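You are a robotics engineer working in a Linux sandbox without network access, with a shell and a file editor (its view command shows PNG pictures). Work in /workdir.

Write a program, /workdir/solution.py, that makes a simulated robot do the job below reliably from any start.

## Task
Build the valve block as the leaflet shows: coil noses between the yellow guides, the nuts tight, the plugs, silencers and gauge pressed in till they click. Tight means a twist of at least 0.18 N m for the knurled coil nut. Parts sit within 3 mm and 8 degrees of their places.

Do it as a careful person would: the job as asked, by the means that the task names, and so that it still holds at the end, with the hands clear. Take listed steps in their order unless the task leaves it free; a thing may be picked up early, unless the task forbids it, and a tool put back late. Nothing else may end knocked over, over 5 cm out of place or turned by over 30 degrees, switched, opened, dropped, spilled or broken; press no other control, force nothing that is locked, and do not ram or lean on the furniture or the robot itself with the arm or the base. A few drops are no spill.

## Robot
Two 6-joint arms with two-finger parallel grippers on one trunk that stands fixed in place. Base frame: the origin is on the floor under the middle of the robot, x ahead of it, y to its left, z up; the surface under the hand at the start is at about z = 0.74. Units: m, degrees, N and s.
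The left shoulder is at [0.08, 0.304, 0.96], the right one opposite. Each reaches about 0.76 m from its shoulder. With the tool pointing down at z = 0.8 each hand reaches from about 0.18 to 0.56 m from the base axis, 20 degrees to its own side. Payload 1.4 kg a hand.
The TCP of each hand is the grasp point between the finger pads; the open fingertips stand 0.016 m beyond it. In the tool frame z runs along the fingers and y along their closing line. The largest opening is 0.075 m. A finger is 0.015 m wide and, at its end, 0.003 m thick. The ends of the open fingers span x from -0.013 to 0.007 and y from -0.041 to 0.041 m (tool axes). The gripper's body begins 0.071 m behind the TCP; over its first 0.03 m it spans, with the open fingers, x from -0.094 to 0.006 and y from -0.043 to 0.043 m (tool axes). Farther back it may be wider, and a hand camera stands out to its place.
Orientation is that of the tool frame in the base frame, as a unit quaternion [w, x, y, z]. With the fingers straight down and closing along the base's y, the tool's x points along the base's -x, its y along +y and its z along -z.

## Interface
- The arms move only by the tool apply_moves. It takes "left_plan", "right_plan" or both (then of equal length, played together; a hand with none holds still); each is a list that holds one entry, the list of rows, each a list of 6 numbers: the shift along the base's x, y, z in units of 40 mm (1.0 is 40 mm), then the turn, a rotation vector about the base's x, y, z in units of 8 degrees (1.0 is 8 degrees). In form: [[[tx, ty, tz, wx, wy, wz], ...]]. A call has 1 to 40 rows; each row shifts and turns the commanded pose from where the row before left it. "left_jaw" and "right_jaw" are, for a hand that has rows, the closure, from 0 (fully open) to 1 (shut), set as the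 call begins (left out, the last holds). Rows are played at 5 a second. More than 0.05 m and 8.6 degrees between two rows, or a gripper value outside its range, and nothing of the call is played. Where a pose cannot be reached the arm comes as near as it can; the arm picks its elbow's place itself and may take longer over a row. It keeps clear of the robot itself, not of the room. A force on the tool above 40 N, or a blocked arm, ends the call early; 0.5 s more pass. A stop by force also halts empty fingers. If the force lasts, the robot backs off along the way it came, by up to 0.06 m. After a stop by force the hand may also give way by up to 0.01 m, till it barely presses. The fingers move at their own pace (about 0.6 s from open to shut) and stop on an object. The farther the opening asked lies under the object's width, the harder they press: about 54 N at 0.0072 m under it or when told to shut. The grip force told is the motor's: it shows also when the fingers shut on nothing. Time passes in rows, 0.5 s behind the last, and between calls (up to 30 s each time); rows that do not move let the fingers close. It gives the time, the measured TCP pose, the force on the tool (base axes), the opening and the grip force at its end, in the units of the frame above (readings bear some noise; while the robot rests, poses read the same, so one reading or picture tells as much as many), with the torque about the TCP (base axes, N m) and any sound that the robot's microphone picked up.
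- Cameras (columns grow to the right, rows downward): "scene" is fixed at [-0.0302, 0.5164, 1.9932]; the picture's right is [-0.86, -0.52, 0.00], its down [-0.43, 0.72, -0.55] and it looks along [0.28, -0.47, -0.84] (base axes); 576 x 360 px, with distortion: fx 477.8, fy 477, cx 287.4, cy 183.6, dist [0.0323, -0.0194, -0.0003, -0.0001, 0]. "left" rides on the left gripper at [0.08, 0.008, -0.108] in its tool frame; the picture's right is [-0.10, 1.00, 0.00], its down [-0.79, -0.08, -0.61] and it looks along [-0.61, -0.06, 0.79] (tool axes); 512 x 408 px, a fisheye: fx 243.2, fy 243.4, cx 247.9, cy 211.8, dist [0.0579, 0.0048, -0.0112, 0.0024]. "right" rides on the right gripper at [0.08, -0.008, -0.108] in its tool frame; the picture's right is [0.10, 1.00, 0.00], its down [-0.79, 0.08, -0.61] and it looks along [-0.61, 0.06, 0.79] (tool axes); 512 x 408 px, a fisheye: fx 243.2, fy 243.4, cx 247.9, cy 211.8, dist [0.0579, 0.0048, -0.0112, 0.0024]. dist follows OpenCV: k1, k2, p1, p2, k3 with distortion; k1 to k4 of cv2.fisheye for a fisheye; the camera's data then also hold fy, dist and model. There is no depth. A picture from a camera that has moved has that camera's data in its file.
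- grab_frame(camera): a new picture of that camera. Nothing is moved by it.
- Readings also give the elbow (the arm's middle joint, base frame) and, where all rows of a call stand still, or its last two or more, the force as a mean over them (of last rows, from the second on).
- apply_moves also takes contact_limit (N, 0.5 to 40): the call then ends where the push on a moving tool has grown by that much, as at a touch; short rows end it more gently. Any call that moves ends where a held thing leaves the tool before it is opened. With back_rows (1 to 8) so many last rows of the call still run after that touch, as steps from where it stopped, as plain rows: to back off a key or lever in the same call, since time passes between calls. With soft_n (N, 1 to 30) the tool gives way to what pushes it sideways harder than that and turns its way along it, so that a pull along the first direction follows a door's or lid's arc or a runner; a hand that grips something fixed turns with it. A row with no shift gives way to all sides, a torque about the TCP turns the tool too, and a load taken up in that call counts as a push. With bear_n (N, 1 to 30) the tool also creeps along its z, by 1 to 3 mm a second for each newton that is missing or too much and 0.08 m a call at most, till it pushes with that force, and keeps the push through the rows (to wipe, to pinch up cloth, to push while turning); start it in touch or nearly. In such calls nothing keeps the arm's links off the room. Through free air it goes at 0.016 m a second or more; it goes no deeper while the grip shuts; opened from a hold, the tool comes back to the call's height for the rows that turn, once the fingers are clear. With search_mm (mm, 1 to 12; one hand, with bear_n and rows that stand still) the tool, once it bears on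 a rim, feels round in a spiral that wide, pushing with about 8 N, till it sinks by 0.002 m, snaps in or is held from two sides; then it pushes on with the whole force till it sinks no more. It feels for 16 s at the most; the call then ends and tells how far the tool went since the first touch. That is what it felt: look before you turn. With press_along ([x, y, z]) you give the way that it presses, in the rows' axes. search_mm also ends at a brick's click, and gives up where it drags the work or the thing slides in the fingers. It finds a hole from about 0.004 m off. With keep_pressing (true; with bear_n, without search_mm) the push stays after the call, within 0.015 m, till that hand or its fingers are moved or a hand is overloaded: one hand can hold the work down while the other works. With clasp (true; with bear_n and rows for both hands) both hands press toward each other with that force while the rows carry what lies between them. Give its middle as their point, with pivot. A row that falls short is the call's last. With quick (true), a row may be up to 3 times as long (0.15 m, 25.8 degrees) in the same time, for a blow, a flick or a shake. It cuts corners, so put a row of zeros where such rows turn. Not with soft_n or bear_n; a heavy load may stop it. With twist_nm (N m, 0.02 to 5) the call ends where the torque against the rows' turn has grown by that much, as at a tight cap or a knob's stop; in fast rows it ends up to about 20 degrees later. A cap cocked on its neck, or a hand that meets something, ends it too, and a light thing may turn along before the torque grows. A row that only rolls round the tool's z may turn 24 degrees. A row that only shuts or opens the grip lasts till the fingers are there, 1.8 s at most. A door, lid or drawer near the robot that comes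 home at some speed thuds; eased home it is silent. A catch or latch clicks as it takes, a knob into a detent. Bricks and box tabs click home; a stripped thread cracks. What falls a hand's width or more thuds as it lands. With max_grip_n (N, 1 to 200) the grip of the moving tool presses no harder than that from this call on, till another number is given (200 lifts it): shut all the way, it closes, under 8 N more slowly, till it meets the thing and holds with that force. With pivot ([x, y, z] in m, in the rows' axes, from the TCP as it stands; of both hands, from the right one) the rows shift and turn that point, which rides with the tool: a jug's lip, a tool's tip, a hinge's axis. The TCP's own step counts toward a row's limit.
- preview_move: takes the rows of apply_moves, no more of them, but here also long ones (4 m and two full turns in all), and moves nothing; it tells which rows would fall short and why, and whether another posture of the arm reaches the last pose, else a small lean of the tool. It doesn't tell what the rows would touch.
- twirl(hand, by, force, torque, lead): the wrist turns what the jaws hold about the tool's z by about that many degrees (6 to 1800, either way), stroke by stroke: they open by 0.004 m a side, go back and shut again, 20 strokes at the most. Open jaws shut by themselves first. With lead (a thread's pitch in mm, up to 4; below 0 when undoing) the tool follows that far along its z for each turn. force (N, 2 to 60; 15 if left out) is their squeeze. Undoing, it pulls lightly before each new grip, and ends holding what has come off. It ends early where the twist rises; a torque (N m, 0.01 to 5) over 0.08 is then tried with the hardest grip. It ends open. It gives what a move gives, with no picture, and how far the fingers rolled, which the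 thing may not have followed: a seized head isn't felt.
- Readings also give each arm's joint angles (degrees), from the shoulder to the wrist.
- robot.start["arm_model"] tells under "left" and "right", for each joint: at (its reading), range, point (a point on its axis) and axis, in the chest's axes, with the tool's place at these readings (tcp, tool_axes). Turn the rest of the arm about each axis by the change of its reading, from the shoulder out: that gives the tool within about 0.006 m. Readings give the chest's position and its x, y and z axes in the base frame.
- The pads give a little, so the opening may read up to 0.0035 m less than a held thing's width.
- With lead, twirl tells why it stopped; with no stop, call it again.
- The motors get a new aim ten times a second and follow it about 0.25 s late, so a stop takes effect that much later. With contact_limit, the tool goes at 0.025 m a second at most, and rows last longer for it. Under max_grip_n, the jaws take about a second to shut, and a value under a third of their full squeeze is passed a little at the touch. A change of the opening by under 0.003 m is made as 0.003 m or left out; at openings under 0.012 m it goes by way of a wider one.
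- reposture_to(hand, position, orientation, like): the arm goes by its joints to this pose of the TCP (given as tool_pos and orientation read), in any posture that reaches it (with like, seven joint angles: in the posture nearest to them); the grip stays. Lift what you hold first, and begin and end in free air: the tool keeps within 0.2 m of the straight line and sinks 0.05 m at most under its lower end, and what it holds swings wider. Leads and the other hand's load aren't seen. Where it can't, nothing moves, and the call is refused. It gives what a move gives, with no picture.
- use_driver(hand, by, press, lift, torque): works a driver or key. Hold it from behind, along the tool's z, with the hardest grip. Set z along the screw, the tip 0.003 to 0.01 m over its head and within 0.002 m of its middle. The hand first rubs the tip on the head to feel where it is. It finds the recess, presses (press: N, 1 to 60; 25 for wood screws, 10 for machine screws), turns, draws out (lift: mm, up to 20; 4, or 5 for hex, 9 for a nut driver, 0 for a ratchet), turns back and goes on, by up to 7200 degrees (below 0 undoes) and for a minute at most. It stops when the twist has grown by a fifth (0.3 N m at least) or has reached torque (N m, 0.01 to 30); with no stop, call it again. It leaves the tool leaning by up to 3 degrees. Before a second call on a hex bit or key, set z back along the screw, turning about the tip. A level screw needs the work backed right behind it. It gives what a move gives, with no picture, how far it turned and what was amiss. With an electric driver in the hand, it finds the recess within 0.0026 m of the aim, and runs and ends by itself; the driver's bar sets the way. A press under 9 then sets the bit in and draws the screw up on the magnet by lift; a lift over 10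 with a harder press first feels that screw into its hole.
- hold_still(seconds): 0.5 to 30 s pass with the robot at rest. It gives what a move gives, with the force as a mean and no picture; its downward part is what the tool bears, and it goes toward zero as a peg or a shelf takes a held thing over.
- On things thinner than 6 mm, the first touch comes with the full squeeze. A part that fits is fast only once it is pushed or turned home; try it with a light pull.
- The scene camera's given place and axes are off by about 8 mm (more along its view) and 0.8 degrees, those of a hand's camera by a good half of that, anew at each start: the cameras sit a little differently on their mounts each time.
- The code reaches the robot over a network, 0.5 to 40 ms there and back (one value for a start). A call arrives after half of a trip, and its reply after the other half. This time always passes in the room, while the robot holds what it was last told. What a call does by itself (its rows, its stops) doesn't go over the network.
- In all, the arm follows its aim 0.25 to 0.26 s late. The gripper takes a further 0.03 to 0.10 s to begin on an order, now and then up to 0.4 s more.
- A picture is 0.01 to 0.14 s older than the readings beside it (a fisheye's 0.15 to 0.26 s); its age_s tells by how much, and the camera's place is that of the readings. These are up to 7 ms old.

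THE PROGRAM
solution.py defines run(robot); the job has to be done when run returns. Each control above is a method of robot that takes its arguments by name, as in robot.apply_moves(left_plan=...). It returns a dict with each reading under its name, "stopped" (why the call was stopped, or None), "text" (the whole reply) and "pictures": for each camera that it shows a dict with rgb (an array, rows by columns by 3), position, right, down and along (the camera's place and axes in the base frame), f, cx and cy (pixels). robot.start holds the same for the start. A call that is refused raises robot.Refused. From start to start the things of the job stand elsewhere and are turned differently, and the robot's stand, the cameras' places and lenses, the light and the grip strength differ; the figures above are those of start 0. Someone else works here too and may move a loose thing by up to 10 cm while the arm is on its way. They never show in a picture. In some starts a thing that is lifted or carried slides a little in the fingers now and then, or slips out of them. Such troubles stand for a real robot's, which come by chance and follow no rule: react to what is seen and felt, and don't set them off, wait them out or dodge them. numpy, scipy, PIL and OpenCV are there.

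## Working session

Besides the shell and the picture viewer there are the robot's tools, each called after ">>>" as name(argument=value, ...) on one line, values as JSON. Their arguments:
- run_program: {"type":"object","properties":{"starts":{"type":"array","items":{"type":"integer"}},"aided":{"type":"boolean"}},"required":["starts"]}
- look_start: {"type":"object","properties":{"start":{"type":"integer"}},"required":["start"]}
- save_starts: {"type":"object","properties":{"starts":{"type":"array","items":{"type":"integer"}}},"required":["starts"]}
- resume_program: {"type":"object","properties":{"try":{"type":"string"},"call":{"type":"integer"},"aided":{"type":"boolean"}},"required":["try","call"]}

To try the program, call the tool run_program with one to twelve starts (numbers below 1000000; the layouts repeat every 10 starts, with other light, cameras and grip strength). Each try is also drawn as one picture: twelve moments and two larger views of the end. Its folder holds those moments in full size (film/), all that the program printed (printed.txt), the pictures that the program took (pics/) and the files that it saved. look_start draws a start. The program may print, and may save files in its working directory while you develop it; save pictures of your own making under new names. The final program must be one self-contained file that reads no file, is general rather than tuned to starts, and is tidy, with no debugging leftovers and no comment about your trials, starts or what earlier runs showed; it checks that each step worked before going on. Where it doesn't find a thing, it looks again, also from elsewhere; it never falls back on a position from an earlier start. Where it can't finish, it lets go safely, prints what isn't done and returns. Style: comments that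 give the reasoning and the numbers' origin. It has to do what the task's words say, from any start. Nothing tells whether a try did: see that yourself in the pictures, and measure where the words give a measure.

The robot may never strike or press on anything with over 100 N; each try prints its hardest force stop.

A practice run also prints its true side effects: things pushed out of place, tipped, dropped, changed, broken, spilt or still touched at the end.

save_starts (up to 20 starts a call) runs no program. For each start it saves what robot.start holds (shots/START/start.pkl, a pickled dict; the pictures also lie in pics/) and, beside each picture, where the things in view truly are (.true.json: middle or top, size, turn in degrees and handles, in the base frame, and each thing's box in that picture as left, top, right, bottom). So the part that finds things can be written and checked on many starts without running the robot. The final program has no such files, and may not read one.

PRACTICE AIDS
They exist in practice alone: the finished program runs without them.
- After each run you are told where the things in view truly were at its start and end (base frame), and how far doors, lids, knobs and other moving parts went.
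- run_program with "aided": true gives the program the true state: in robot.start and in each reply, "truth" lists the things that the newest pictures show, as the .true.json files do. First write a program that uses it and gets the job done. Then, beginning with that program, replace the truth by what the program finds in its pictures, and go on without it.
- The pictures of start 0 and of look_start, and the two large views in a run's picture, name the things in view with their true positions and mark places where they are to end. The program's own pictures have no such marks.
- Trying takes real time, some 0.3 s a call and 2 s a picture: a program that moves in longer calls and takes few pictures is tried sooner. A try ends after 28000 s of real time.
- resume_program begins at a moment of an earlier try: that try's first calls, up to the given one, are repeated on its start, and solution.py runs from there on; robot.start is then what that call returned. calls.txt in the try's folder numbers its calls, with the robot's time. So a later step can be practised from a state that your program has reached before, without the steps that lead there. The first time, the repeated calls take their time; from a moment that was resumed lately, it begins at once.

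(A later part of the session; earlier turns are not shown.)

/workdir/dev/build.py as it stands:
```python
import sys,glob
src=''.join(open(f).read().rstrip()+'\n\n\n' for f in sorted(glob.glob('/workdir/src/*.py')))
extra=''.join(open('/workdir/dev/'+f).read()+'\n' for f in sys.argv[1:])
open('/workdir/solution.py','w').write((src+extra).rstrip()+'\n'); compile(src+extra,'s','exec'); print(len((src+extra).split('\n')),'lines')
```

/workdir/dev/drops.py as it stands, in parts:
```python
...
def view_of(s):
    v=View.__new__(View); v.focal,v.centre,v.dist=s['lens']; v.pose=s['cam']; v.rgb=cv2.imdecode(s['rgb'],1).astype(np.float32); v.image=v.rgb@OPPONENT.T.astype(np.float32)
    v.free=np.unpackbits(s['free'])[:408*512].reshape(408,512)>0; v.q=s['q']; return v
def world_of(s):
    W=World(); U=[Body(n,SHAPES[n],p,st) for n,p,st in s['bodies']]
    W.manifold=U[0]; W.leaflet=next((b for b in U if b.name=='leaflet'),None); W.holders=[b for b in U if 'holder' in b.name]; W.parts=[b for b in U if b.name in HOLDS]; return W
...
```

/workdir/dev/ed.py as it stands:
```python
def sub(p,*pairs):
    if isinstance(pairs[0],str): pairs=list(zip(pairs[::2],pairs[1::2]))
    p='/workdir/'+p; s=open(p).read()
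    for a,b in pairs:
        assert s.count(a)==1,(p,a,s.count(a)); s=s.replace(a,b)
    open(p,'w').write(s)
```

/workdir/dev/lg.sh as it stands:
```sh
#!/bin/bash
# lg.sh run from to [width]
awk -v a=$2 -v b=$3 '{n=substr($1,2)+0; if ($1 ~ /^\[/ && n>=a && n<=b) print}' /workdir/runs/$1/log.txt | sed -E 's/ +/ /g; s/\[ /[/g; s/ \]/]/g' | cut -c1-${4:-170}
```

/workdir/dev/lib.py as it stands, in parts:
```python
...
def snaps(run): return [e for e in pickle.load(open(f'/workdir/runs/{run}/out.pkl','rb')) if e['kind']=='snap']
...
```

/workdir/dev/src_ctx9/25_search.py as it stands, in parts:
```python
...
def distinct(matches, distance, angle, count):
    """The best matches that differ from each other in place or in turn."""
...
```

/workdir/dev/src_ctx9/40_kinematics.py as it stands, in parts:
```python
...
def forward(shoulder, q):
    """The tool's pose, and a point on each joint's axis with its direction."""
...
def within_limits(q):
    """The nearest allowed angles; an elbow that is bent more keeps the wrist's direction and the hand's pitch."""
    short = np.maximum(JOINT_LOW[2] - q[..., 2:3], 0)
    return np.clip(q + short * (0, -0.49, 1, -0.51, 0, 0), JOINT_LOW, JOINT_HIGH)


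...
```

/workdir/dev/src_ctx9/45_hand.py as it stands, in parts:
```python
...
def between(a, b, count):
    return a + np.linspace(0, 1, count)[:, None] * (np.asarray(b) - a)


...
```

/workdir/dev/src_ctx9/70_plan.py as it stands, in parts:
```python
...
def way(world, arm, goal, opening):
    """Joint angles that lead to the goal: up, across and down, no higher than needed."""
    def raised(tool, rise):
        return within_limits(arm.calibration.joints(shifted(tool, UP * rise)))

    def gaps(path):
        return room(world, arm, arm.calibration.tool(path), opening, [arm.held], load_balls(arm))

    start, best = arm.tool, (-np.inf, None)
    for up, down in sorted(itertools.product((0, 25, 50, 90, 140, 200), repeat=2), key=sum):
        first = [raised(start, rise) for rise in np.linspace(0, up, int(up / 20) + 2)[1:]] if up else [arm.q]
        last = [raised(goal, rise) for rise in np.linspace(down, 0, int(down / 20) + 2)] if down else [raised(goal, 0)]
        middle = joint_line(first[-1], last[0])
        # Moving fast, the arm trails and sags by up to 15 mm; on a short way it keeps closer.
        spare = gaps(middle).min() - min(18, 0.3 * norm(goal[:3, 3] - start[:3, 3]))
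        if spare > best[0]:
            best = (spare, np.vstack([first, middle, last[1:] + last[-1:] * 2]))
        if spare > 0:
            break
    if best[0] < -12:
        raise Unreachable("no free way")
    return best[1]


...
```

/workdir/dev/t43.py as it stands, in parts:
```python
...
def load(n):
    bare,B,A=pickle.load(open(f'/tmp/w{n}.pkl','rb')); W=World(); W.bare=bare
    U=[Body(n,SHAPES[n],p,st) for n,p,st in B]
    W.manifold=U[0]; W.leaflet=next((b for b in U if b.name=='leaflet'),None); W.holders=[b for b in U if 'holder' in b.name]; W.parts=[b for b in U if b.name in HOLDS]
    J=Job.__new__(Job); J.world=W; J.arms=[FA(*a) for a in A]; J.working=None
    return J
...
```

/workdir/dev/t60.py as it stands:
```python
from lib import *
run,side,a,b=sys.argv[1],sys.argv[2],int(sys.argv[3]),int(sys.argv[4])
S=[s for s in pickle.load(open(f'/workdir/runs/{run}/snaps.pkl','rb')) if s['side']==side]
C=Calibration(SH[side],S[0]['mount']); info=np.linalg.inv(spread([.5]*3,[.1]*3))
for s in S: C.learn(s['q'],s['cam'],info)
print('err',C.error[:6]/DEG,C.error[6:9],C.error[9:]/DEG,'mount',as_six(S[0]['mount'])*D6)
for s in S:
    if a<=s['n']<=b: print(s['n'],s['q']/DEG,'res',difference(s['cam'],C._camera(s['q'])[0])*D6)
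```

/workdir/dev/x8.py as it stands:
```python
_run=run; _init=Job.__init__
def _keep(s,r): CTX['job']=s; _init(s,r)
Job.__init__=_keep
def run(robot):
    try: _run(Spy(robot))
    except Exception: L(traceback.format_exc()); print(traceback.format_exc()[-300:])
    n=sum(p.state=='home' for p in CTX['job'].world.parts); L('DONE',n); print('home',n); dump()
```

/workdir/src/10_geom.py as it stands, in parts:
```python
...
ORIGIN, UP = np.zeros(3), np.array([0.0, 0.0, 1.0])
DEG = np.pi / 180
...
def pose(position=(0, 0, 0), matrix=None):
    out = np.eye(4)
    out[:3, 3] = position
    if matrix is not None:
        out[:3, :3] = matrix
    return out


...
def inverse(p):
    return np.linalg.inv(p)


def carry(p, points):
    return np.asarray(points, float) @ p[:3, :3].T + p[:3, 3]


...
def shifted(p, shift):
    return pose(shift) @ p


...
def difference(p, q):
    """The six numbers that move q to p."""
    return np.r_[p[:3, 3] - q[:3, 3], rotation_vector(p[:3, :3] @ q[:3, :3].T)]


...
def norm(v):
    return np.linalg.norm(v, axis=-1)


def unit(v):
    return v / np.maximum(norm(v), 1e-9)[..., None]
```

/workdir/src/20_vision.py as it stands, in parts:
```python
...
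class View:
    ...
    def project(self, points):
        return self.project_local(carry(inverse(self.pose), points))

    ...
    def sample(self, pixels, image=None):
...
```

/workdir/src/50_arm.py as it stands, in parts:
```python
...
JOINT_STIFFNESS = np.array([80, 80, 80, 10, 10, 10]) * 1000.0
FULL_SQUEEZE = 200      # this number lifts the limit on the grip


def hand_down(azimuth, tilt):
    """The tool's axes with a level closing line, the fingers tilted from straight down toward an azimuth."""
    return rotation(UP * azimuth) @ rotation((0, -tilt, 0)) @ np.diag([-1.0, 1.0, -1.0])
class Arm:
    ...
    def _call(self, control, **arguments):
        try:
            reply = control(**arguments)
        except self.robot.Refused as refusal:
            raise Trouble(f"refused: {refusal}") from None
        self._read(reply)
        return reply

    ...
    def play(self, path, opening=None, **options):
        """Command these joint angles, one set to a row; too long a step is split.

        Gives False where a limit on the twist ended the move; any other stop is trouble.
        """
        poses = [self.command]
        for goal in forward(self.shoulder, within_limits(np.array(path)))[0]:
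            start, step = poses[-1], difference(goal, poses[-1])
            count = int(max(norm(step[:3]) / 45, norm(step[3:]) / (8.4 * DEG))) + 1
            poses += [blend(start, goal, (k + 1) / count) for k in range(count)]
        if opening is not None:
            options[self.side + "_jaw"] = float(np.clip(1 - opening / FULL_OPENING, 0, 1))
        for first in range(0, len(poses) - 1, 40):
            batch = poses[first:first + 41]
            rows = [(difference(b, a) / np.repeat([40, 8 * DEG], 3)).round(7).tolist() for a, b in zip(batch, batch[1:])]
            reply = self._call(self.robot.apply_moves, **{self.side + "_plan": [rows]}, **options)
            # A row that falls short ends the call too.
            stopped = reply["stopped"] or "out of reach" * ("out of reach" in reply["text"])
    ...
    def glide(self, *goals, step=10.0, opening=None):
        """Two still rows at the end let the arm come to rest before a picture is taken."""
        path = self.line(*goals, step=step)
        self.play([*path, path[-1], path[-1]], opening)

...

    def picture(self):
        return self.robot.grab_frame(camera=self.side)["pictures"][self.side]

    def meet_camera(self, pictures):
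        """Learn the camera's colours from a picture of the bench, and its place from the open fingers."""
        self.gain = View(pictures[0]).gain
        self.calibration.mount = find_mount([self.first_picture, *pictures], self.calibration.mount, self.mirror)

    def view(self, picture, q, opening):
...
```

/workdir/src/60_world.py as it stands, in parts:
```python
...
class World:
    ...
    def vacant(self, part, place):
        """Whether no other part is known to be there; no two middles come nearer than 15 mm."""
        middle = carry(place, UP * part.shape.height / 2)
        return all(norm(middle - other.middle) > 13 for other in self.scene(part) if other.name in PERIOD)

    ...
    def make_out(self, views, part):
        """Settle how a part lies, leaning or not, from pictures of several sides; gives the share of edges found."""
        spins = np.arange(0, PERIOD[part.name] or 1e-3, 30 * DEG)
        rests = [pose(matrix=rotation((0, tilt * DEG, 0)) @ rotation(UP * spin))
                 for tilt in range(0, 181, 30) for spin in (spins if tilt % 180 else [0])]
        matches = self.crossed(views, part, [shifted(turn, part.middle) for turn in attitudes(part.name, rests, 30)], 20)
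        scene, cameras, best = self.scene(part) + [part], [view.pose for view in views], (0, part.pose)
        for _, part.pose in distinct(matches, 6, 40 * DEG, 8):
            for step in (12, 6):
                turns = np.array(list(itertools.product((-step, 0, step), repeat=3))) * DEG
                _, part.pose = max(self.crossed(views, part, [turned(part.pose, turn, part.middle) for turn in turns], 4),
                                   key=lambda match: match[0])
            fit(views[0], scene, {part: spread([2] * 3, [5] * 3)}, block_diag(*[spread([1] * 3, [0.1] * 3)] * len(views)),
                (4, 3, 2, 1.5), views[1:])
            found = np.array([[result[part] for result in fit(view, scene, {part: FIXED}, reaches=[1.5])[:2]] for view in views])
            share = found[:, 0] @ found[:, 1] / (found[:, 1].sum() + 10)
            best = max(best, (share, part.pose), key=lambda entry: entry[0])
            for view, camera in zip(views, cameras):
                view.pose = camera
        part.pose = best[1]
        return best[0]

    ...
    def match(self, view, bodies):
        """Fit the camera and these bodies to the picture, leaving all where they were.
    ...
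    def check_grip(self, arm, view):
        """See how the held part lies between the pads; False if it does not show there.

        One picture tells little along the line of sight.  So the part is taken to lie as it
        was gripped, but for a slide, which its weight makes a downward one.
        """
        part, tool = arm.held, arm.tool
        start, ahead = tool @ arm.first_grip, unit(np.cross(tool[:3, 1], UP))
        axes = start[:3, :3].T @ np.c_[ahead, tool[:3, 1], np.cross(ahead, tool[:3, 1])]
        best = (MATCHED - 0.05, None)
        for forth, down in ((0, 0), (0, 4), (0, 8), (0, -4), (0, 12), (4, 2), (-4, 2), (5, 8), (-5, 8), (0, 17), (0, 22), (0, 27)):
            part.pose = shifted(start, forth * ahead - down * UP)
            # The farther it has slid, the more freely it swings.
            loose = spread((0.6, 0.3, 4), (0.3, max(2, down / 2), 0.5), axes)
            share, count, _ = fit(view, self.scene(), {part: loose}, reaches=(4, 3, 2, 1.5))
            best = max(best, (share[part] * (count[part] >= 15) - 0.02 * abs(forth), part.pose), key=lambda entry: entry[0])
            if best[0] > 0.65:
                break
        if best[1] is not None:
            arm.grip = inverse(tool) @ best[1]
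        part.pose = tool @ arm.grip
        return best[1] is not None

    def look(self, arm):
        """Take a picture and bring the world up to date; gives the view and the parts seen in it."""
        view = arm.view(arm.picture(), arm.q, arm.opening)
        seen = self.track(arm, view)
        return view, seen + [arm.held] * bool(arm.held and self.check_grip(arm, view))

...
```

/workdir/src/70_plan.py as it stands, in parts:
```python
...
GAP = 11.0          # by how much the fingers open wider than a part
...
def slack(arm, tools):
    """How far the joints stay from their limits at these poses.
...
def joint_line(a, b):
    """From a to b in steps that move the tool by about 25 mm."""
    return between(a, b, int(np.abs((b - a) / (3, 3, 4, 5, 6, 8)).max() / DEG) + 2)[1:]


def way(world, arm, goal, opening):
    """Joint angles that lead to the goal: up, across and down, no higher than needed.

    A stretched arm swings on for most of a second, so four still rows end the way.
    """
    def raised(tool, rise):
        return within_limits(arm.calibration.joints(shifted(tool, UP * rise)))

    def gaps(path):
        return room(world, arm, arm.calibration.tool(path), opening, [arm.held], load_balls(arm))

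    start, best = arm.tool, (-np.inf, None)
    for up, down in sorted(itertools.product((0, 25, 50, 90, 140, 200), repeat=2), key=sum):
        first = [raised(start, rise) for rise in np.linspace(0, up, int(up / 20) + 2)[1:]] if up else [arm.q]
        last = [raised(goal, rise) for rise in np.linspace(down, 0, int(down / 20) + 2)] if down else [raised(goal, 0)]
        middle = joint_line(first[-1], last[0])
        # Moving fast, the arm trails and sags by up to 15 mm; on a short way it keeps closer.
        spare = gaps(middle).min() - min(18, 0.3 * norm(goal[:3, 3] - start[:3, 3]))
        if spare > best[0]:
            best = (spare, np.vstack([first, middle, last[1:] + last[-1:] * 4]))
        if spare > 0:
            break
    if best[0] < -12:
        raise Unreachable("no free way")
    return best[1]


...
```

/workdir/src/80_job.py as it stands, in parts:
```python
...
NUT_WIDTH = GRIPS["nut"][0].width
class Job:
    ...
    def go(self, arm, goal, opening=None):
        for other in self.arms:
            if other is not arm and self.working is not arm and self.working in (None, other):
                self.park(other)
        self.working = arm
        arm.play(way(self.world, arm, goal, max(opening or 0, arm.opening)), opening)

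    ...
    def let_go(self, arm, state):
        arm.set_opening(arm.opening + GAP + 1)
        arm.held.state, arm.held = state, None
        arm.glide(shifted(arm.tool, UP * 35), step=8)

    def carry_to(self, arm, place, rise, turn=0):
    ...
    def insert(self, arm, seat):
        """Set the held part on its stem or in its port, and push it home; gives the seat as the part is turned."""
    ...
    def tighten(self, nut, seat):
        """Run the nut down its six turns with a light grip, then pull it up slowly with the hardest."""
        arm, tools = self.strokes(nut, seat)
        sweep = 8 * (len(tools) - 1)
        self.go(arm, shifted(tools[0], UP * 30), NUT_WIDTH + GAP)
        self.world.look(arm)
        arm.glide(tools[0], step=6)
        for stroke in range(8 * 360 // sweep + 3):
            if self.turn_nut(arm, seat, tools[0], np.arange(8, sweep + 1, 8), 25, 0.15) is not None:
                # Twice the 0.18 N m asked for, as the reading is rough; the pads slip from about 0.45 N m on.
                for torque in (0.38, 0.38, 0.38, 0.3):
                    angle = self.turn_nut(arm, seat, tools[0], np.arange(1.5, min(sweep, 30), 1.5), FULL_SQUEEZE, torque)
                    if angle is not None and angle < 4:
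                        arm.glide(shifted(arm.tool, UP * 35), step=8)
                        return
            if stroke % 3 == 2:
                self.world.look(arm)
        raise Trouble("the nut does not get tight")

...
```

```bash
cd /workdir; dev/lg.sh 024_start43 378 384 150 | grep -v "stops so far"; echo; dev/lg.sh 024_start47 565 572 150 | grep -v "stops so far"; dev/lg.sh 024_start47 592 595 150; grep -h "^ *38[0-4] " runs/024_start43/calls.txt; cd dev; python3 t60.py 024_start43 left 378 410; python3 t60.py 024_start47 left 565 595
```

```text
[378 742] play l 2 foot [1. -1.8 8.5] lean [-0.2 0.1] yaw 0.0 F [1. -0.3 0.4] w 24.8
[378 742] PULL True 0.6 foot [1. -1.8 8.5] lean [-0.2 0.1] yaw 0.0
[378 742] let_go left placed
[379 743] play l 1 foot [0.6 -2.5 10.1] lean [-0.1 0.4] yaw -0.0 F [-2.2 0.2 -0.6] w 37.0
[380 745] play l 7 tool [514.8 111.6 903.1] F [-2.6 1.5 0.3] w 37.0
[381 745] look ma0.76/1185 seen 0 sh-1.00 tool [514.1 111.7 903.2] ERR [0.8 -2.3 3.6] tilt 0 TRUE [-0.2 -0.1 6.5] yaw 130 
[381 745] MEASURE nut 6.0 sh 0.52 ERR [0.2 0.1 -0.5] tilt 0 TRUE [-0.2 -0.1 6.5] yaw 130
[381 745] tighten nut [510. 109. 832.]
[381 745] strokes nut [510. 109. 832.]
[382 753] play l 33 tool [525.6 101.9 887.5] F [-0.9 0.7 -0.7] w 37.0
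[383 753] look ma0.71/860 seen 0 sh-1.00 tool [526.5 102.4 887.7] ERR [0.2 0.1 -0.5] tilt 0 TRUE [-0.2 -0.1 6.5] yaw 130 
[384 755] play l 9 tool [519.4 104.8 873.8] F [-1.7 0.5 4.2] w 36.7

[565 1025] play l 2 foot [-1.1 -1.5 7.3] lean [0.5 -0.1] yaw -0.0 F [3.8 -1.8 1.] w 24.4
[565 1025] PULL True 0.8 foot [-1.1 -1.5 7.3] lean [0.5 -0.1] yaw -0.0
[565 1025] let_go left placed
[566 1026] play l 1 foot [-0.5 -1.1 7.] lean [0.3 -0.1] yaw -0.0 F [-1. -0.3 0.3] w 36.3
[567 1028] play l 7 tool [541.7 82.4 895.5] F [-4.4 1.5 -0.9] w 36.3
[568 1028] look pl0.93/75 ma0.85/1196 seen 1 sh-1.00 tool [540.6 82.3 895.4] ERR [-0.7 -0.5 0.5] tilt 0 TRUE [0.2 -0.6 6.5] yaw 14 
[568 1028] MEASURE nut 7.0 sh 0.70 ERR [-0.2 0.6 0.5] tilt 0 TRUE [0.2 -0.6 6.5] yaw 14
[568 1028] tighten nut [543. 81. 833.]
[568 1028] strokes nut [543. 81. 833.]
[569 1034] play l 23 tool [552.9 71.8 888.] F [-3. 2.7 -1.2] w 36.3
[570 1034] look ma0.68/965 seen 0 sh-1.00 tool [553.8 72.6 888.1] ERR [-0.2 0.6 0.5] tilt 0 TRUE [0.2 -0.6 6.5] yaw 14 
[571 1037] play l 9 tool [549. 74.2 872.9] F [2. -0.5 4.6] w 36.3
[572 1038] play l 4 tool [548.7 74.2 872.4] F [0.8 -0.5 6.7] w 36.3
[592 1061] look fi0.69/127 pl0.85/53 si0.84/73 ma0.73/1066 seen 2 sh-1.00 tool [540.5 77.6 887.1] ERR [-0.2 0.6 0.1] tilt 0 TRUE [0.2 -0.6 6.5] yaw 15
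[593 1064] play l 8 tool [540. 78.4 854.4] F [2.2 -0.5 0.1] w 37.0
[594 1064] play l 1 tool [538.5 79.5 851.6] F [-12.2 5.4 0.2] w 25.2
[595 1065] play l 2 tool [538.3 78.9 851.7] F [-1.4 -0.6 -0.2] w 24.8
380 744.8 s apply_moves
381 744.8 s grab_frame
382 752.7 s apply_moves
383 752.7 s grab_frame
384 755.2 s apply_moves
err [ 6.38  2.25 -0.41 -0.84 -0.03  4.84] [-34.11 -52.48   5.49] [-0.09 -1.43] mount [  78.6    11.68 -111.28  -28.34  -31.23   91.53]
381 [-26.81  54.01  43.91  81.98   0.82 107.5 ] res [-0.83  1.28  0.23 -0.68  0.01 -0.06]
383 [ -21.22   62.46   30.23   87.35    9.63 -115.94] res [-0.31  1.27  2.02 -0.57 -0.09 -0.13]
392 [ -21.23   58.73   39.95   82.14    9.3  -116.34] res [-0.33  2.45  1.79 -0.36 -0.07 -0.08]
400 [ -21.24   58.81   41.04   83.26    9.1  -116.04] res [ 0.03  2.05  1.29 -0.39 -0.11 -0.11]
403 [ -21.16   60.33   30.68   88.09    9.25 -116.29] res [-0.1   2.24  1.34 -0.35 -0.09 -0.11]
405 [-24.42  62.54  30.45  87.66  19.81 -95.43] res [ 0.35  2.33  1.26 -0.29 -0.14 -0.08]
err [ 1.43  1.96 -0.8   1.93 -1.78  0.87] [ 11.56 -10.76   1.31] [ 0.43 -1.25] mount [  75.07    7.46 -101.12  -28.33  -30.98   91.49]
568 [-25.12  62.76  26.55  80.17 -11.37  55.81] res [-0.5  -0.09 -0.13  0.06 -0.08  0.07]
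570 [-28.77  65.57  23.22  82.66  25.46 -83.54] res [ 0.53  0.53 -0.64  0.15 -0.19  0.11]
579 [-29.23  60.99  34.59  76.46  25.63 -84.13] res [ 0.13  0.78 -0.78  0.19 -0.15  0.17]
587 [-29.01  62.02  32.35  77.71  25.71 -83.65] res [-0.09 -0.38 -0.52  0.12 -0.14  0.08]
590 [-29.1   63.12  24.96  83.67  25.78 -83.55] res [-0.6  -0.08 -0.75  0.15 -0.09  0.15]
592 [-25.58  64.16  25.65  80.82  14.32 -64.02] res [-1.07 -0.17 -0.56  0.15 -0.06  0.16]
```

```bash
cd /workdir; cp -r src dev/src_ctx10; cat dev/ed.py; cat > /tmp/e1.py <<'E'
import sys; sys.path.insert(0,'/workdir/dev')
from ed import sub
sub('/workdir/src/50_arm.py',
'''FULL_SQUEEZE = 200      # this number lifts the limit on the grip
''','''FULL_SQUEEZE = 200      # this number lifts the limit on the grip
# Steps of the joints that move the tool by about 25 mm.  A stretched arm whose pitch joints
# go much faster than this to a row overshoots, and its hand dips by up to 25 mm.
PACE = np.array([3, 3, 4, 5, 6, 8]) * DEG
''',
'''        poses = [self.command]
        for goal in forward(self.shoulder, within_limits(np.array(path)))[0]:
            start, step = poses[-1], difference(goal, poses[-1])
            count = int(max(norm(step[:3]) / 45, norm(step[3:]) / (8.4 * DEG))) + 1
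''','''        poses, path = [self.command], within_limits(np.array(path))
        for goal, turns in zip(forward(self.shoulder, path)[0], np.diff(path, axis=0, prepend=[self.aim])):
            start, step = poses[-1], difference(goal, poses[-1])
            count = int(max(norm(step[:3]) / 45, norm(step[3:]) / (8.4 * DEG), *np.abs(turns / PACE)[1:4])) + 1
''',
'''        """Two still rows at the end let the arm come to rest before a picture is taken."""
''','''        """The two still rows at the end make the force that is read a mean."""
''',
'''    def picture(self):
        return''','''    def picture(self):
        """A picture is up to 0.26 s older than the readings, so the arm must first have come to rest."""
        for _ in range(6):
            before = self.reading
            self._call(self.robot.hold_still, seconds=0.5)
            if norm(difference(self.reading, before)[:3]) < 0.8:
                break
        return''')
sub('/workdir/src/70_plan.py',
'''    """From a to b in steps that move the tool by about 25 mm."""
    return between(a, b, int(np.abs((b - a) / (3, 3, 4, 5, 6, 8)).max() / DEG) + 2)[1:]''',
'''    return between(a, b, int(np.abs((b - a) / PACE).max()) + 2)[1:]''',
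'''    """Joint angles that lead to the goal: up, across and down, no higher than needed.

    A stretched arm swings on for most of a second, so four still rows end the way.
    """''','''    """Joint angles that lead to the goal: up, across and down, no higher than needed."""''',
'last[1:] + last[-1:] * 4','last[1:] + last[-1:] * 2')
sub('/workdir/src/60_world.py',
'''        for forth, down in ((0, 0), (0, 4), (0, 8), (0, -4), (0, 12), (4, 2), (-4, 2), (5, 8), (-5, 8), (0, 17), (0, 22), (0, 27)):
            part.pose = shifted(start, forth * ahead - down * UP)
''','''        for down in (0, 4, 8, -4, 12, 17, 22, 27):
            part.pose = shifted(start, -down * UP)
''',
'''            best = max(best, (share[part] * (count[part] >= 15) - 0.02 * abs(forth), part.pose), key=lambda entry: entry[0])
            if best[0] > 0.65:
''','''            best = max(best, (share[part] * (count[part] >= 15), part.pose), key=lambda entry: entry[0])
            # The least slide that fits is taken, as the rim of a port behind the part may fit a greater one better.
            if best[0] > 0.55:
''',
'''        for _, part.pose in distinct(matches, 6, 40 * DEG, 8):''',
'''        for _, part.pose in distinct([match for match in matches if self.vacant(part, match[1])], 6, 40 * DEG, 8):''',
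'''            best = max(best, (share, part.pose), key=lambda entry: entry[0])
            for view, camera''','''            best = max(best, (share * self.vacant(part, part.pose), part.pose), key=lambda entry: entry[0])
            for view, camera''')
sub('/workdir/src/80_job.py',
'''        self.go(arm, shifted(tools[0], UP * 30), NUT_WIDTH + GAP)
        self.world.look(arm)
        arm.glide(tools[0], step=6)
''','''        # The stroke begins near a joint's limit, so the hand comes and goes where it can rise straight.
        door = (slack(arm, pose(UP * 30) @ tools) > DEG).argmax()
        self.go(arm, shifted(tools[door], UP * 30), NUT_WIDTH + GAP)
        self.world.look(arm)
        arm.glide(*tools[door::-1], step=7)
''',
'''                        arm.glide(shifted(arm.tool, UP * 35), step=8)
                        return''','''                        arm.glide(*tools[:door + 1], shifted(tools[door], UP * 35), step=8)
                        return''')
E
python3 /tmp/e1.py; python3 dev/build.py log.py x8.py
```

```text
def sub(p,*pairs):
    if isinstance(pairs[0],str): pairs=list(zip(pairs[::2],pairs[1::2]))
    p='/workdir/'+p; s=open(p).read()
    for a,b in pairs:
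        assert s.count(a)==1,(p,a,s.count(a)); s=s.replace(a,b)
    open(p,'w').write(s)
2293 linesTraceback (most recent call last):
  File "/tmp/e1.py", line 3, in <module>
    sub('/workdir/src/50_arm.py',
    ~~~^^^^^^^^^^^^^^^^^^^^^^^^^^
    '''FULL_SQUEEZE = 200      # this number lifts the limit on the grip
    ^^^^^^^^^^^^^^^^^^^^^^^^^^^^^^^^^^^^^^^^^^^^^^^^^^^^^^^^^^^^^^^^^^^^
    ...<24 lines>...
                    break
                    ^^^^^
            return''')
            ^^^^^^^^^^
  File "/workdir/dev/ed.py", line 3, in sub
    p='/workdir/'+p; s=open(p).read()
                       ~~~~^^^
FileNotFoundError: [Errno 2] No such file or directory: '/workdir//workdir/src/50_arm.py'
```

```bash
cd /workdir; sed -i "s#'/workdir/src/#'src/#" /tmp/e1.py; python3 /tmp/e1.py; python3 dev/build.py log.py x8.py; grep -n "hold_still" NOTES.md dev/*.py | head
```

```text
2301 lines
dev/x2.py:8:            L.go(p,ori(y,t)); L.r=robot.hold_still(seconds=0.5); L.snap('hand')
dev/x2.py:9:        L.go((380,130,960),ori(-90,50)); R.go((380,-160,900),ori(90,0)); L.r=robot.hold_still(seconds=0.5); L.snap('hand')
dev/x4.py:16:        W.look(arm); arm._read(arm.robot.hold_still(seconds=0.5)); L('held',rel(arm),arm.force); arm.command=arm.reading
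```

```bash
cd /workdir/dev; cat > t64.py <<'E'
from drops import *
best=[];gs=[]
for d in sorted(glob.glob('/workdir/runs/024_*')):
    for s in pickle.load(open(d+'/snaps.pkl','rb')):
        W=world_of(s); cam=s['cam']
        if W.leaflet is not None:
            c=carry(W.leaflet.pose,(0,0,150)); l=carry(inverse(cam),c)
            if l[2]>0: best.append((norm(l)+3*np.degrees(np.arctan2(norm(l[:2]),l[2])),s,W))
        for p in W.parts:
            if p.name=='gauge' and p.state!='held':
                l=carry(inverse(cam),carry(p.pose,UP*42)); e=unit(cam[:3,3]-carry(p.pose,UP*42))
                if l[2]>0 and l[1]<0.1*l[2] and abs(l[0])<0.5*l[2]: gs.append((norm(l)/e[2],s,p))
best.sort(key=lambda b:b[0]); gs.sort(key=lambda b:b[0])
y,z=np.meshgrid(np.linspace(211,-211,1050),np.linspace(302,0,750)); acc=0;wt=0
for _,s,W in best[:1]:
    v=view_of(s); px=v.project(carry(W.leaflet.pose,np.stack([0*y,y,z],-1))); im=v.sample(px,v.rgb)
ims=[]
for _,s,p in gs[:12:3]:
    v=view_of(s); a,b=np.meshgrid(np.linspace(-22,22,262),np.linspace(22,-22,262)); ims.append(v.sample(v.project(carry(p.pose,np.stack([a,b,0*a+42.5],-1))),v.rgb))
row=np.hstack(ims); row=np.pad(row,((0,0),(0,1050-row.shape[1]),(0,0)))
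cv2.imwrite('m.png',np.clip(np.vstack([im,row*1.2]),0,255).astype(np.uint8)[:,:,::-1])
E
python3 t64.py; ls *.png | head -40
```

```text
m.png
m0.png
m1.png
z.png
z2.png
```

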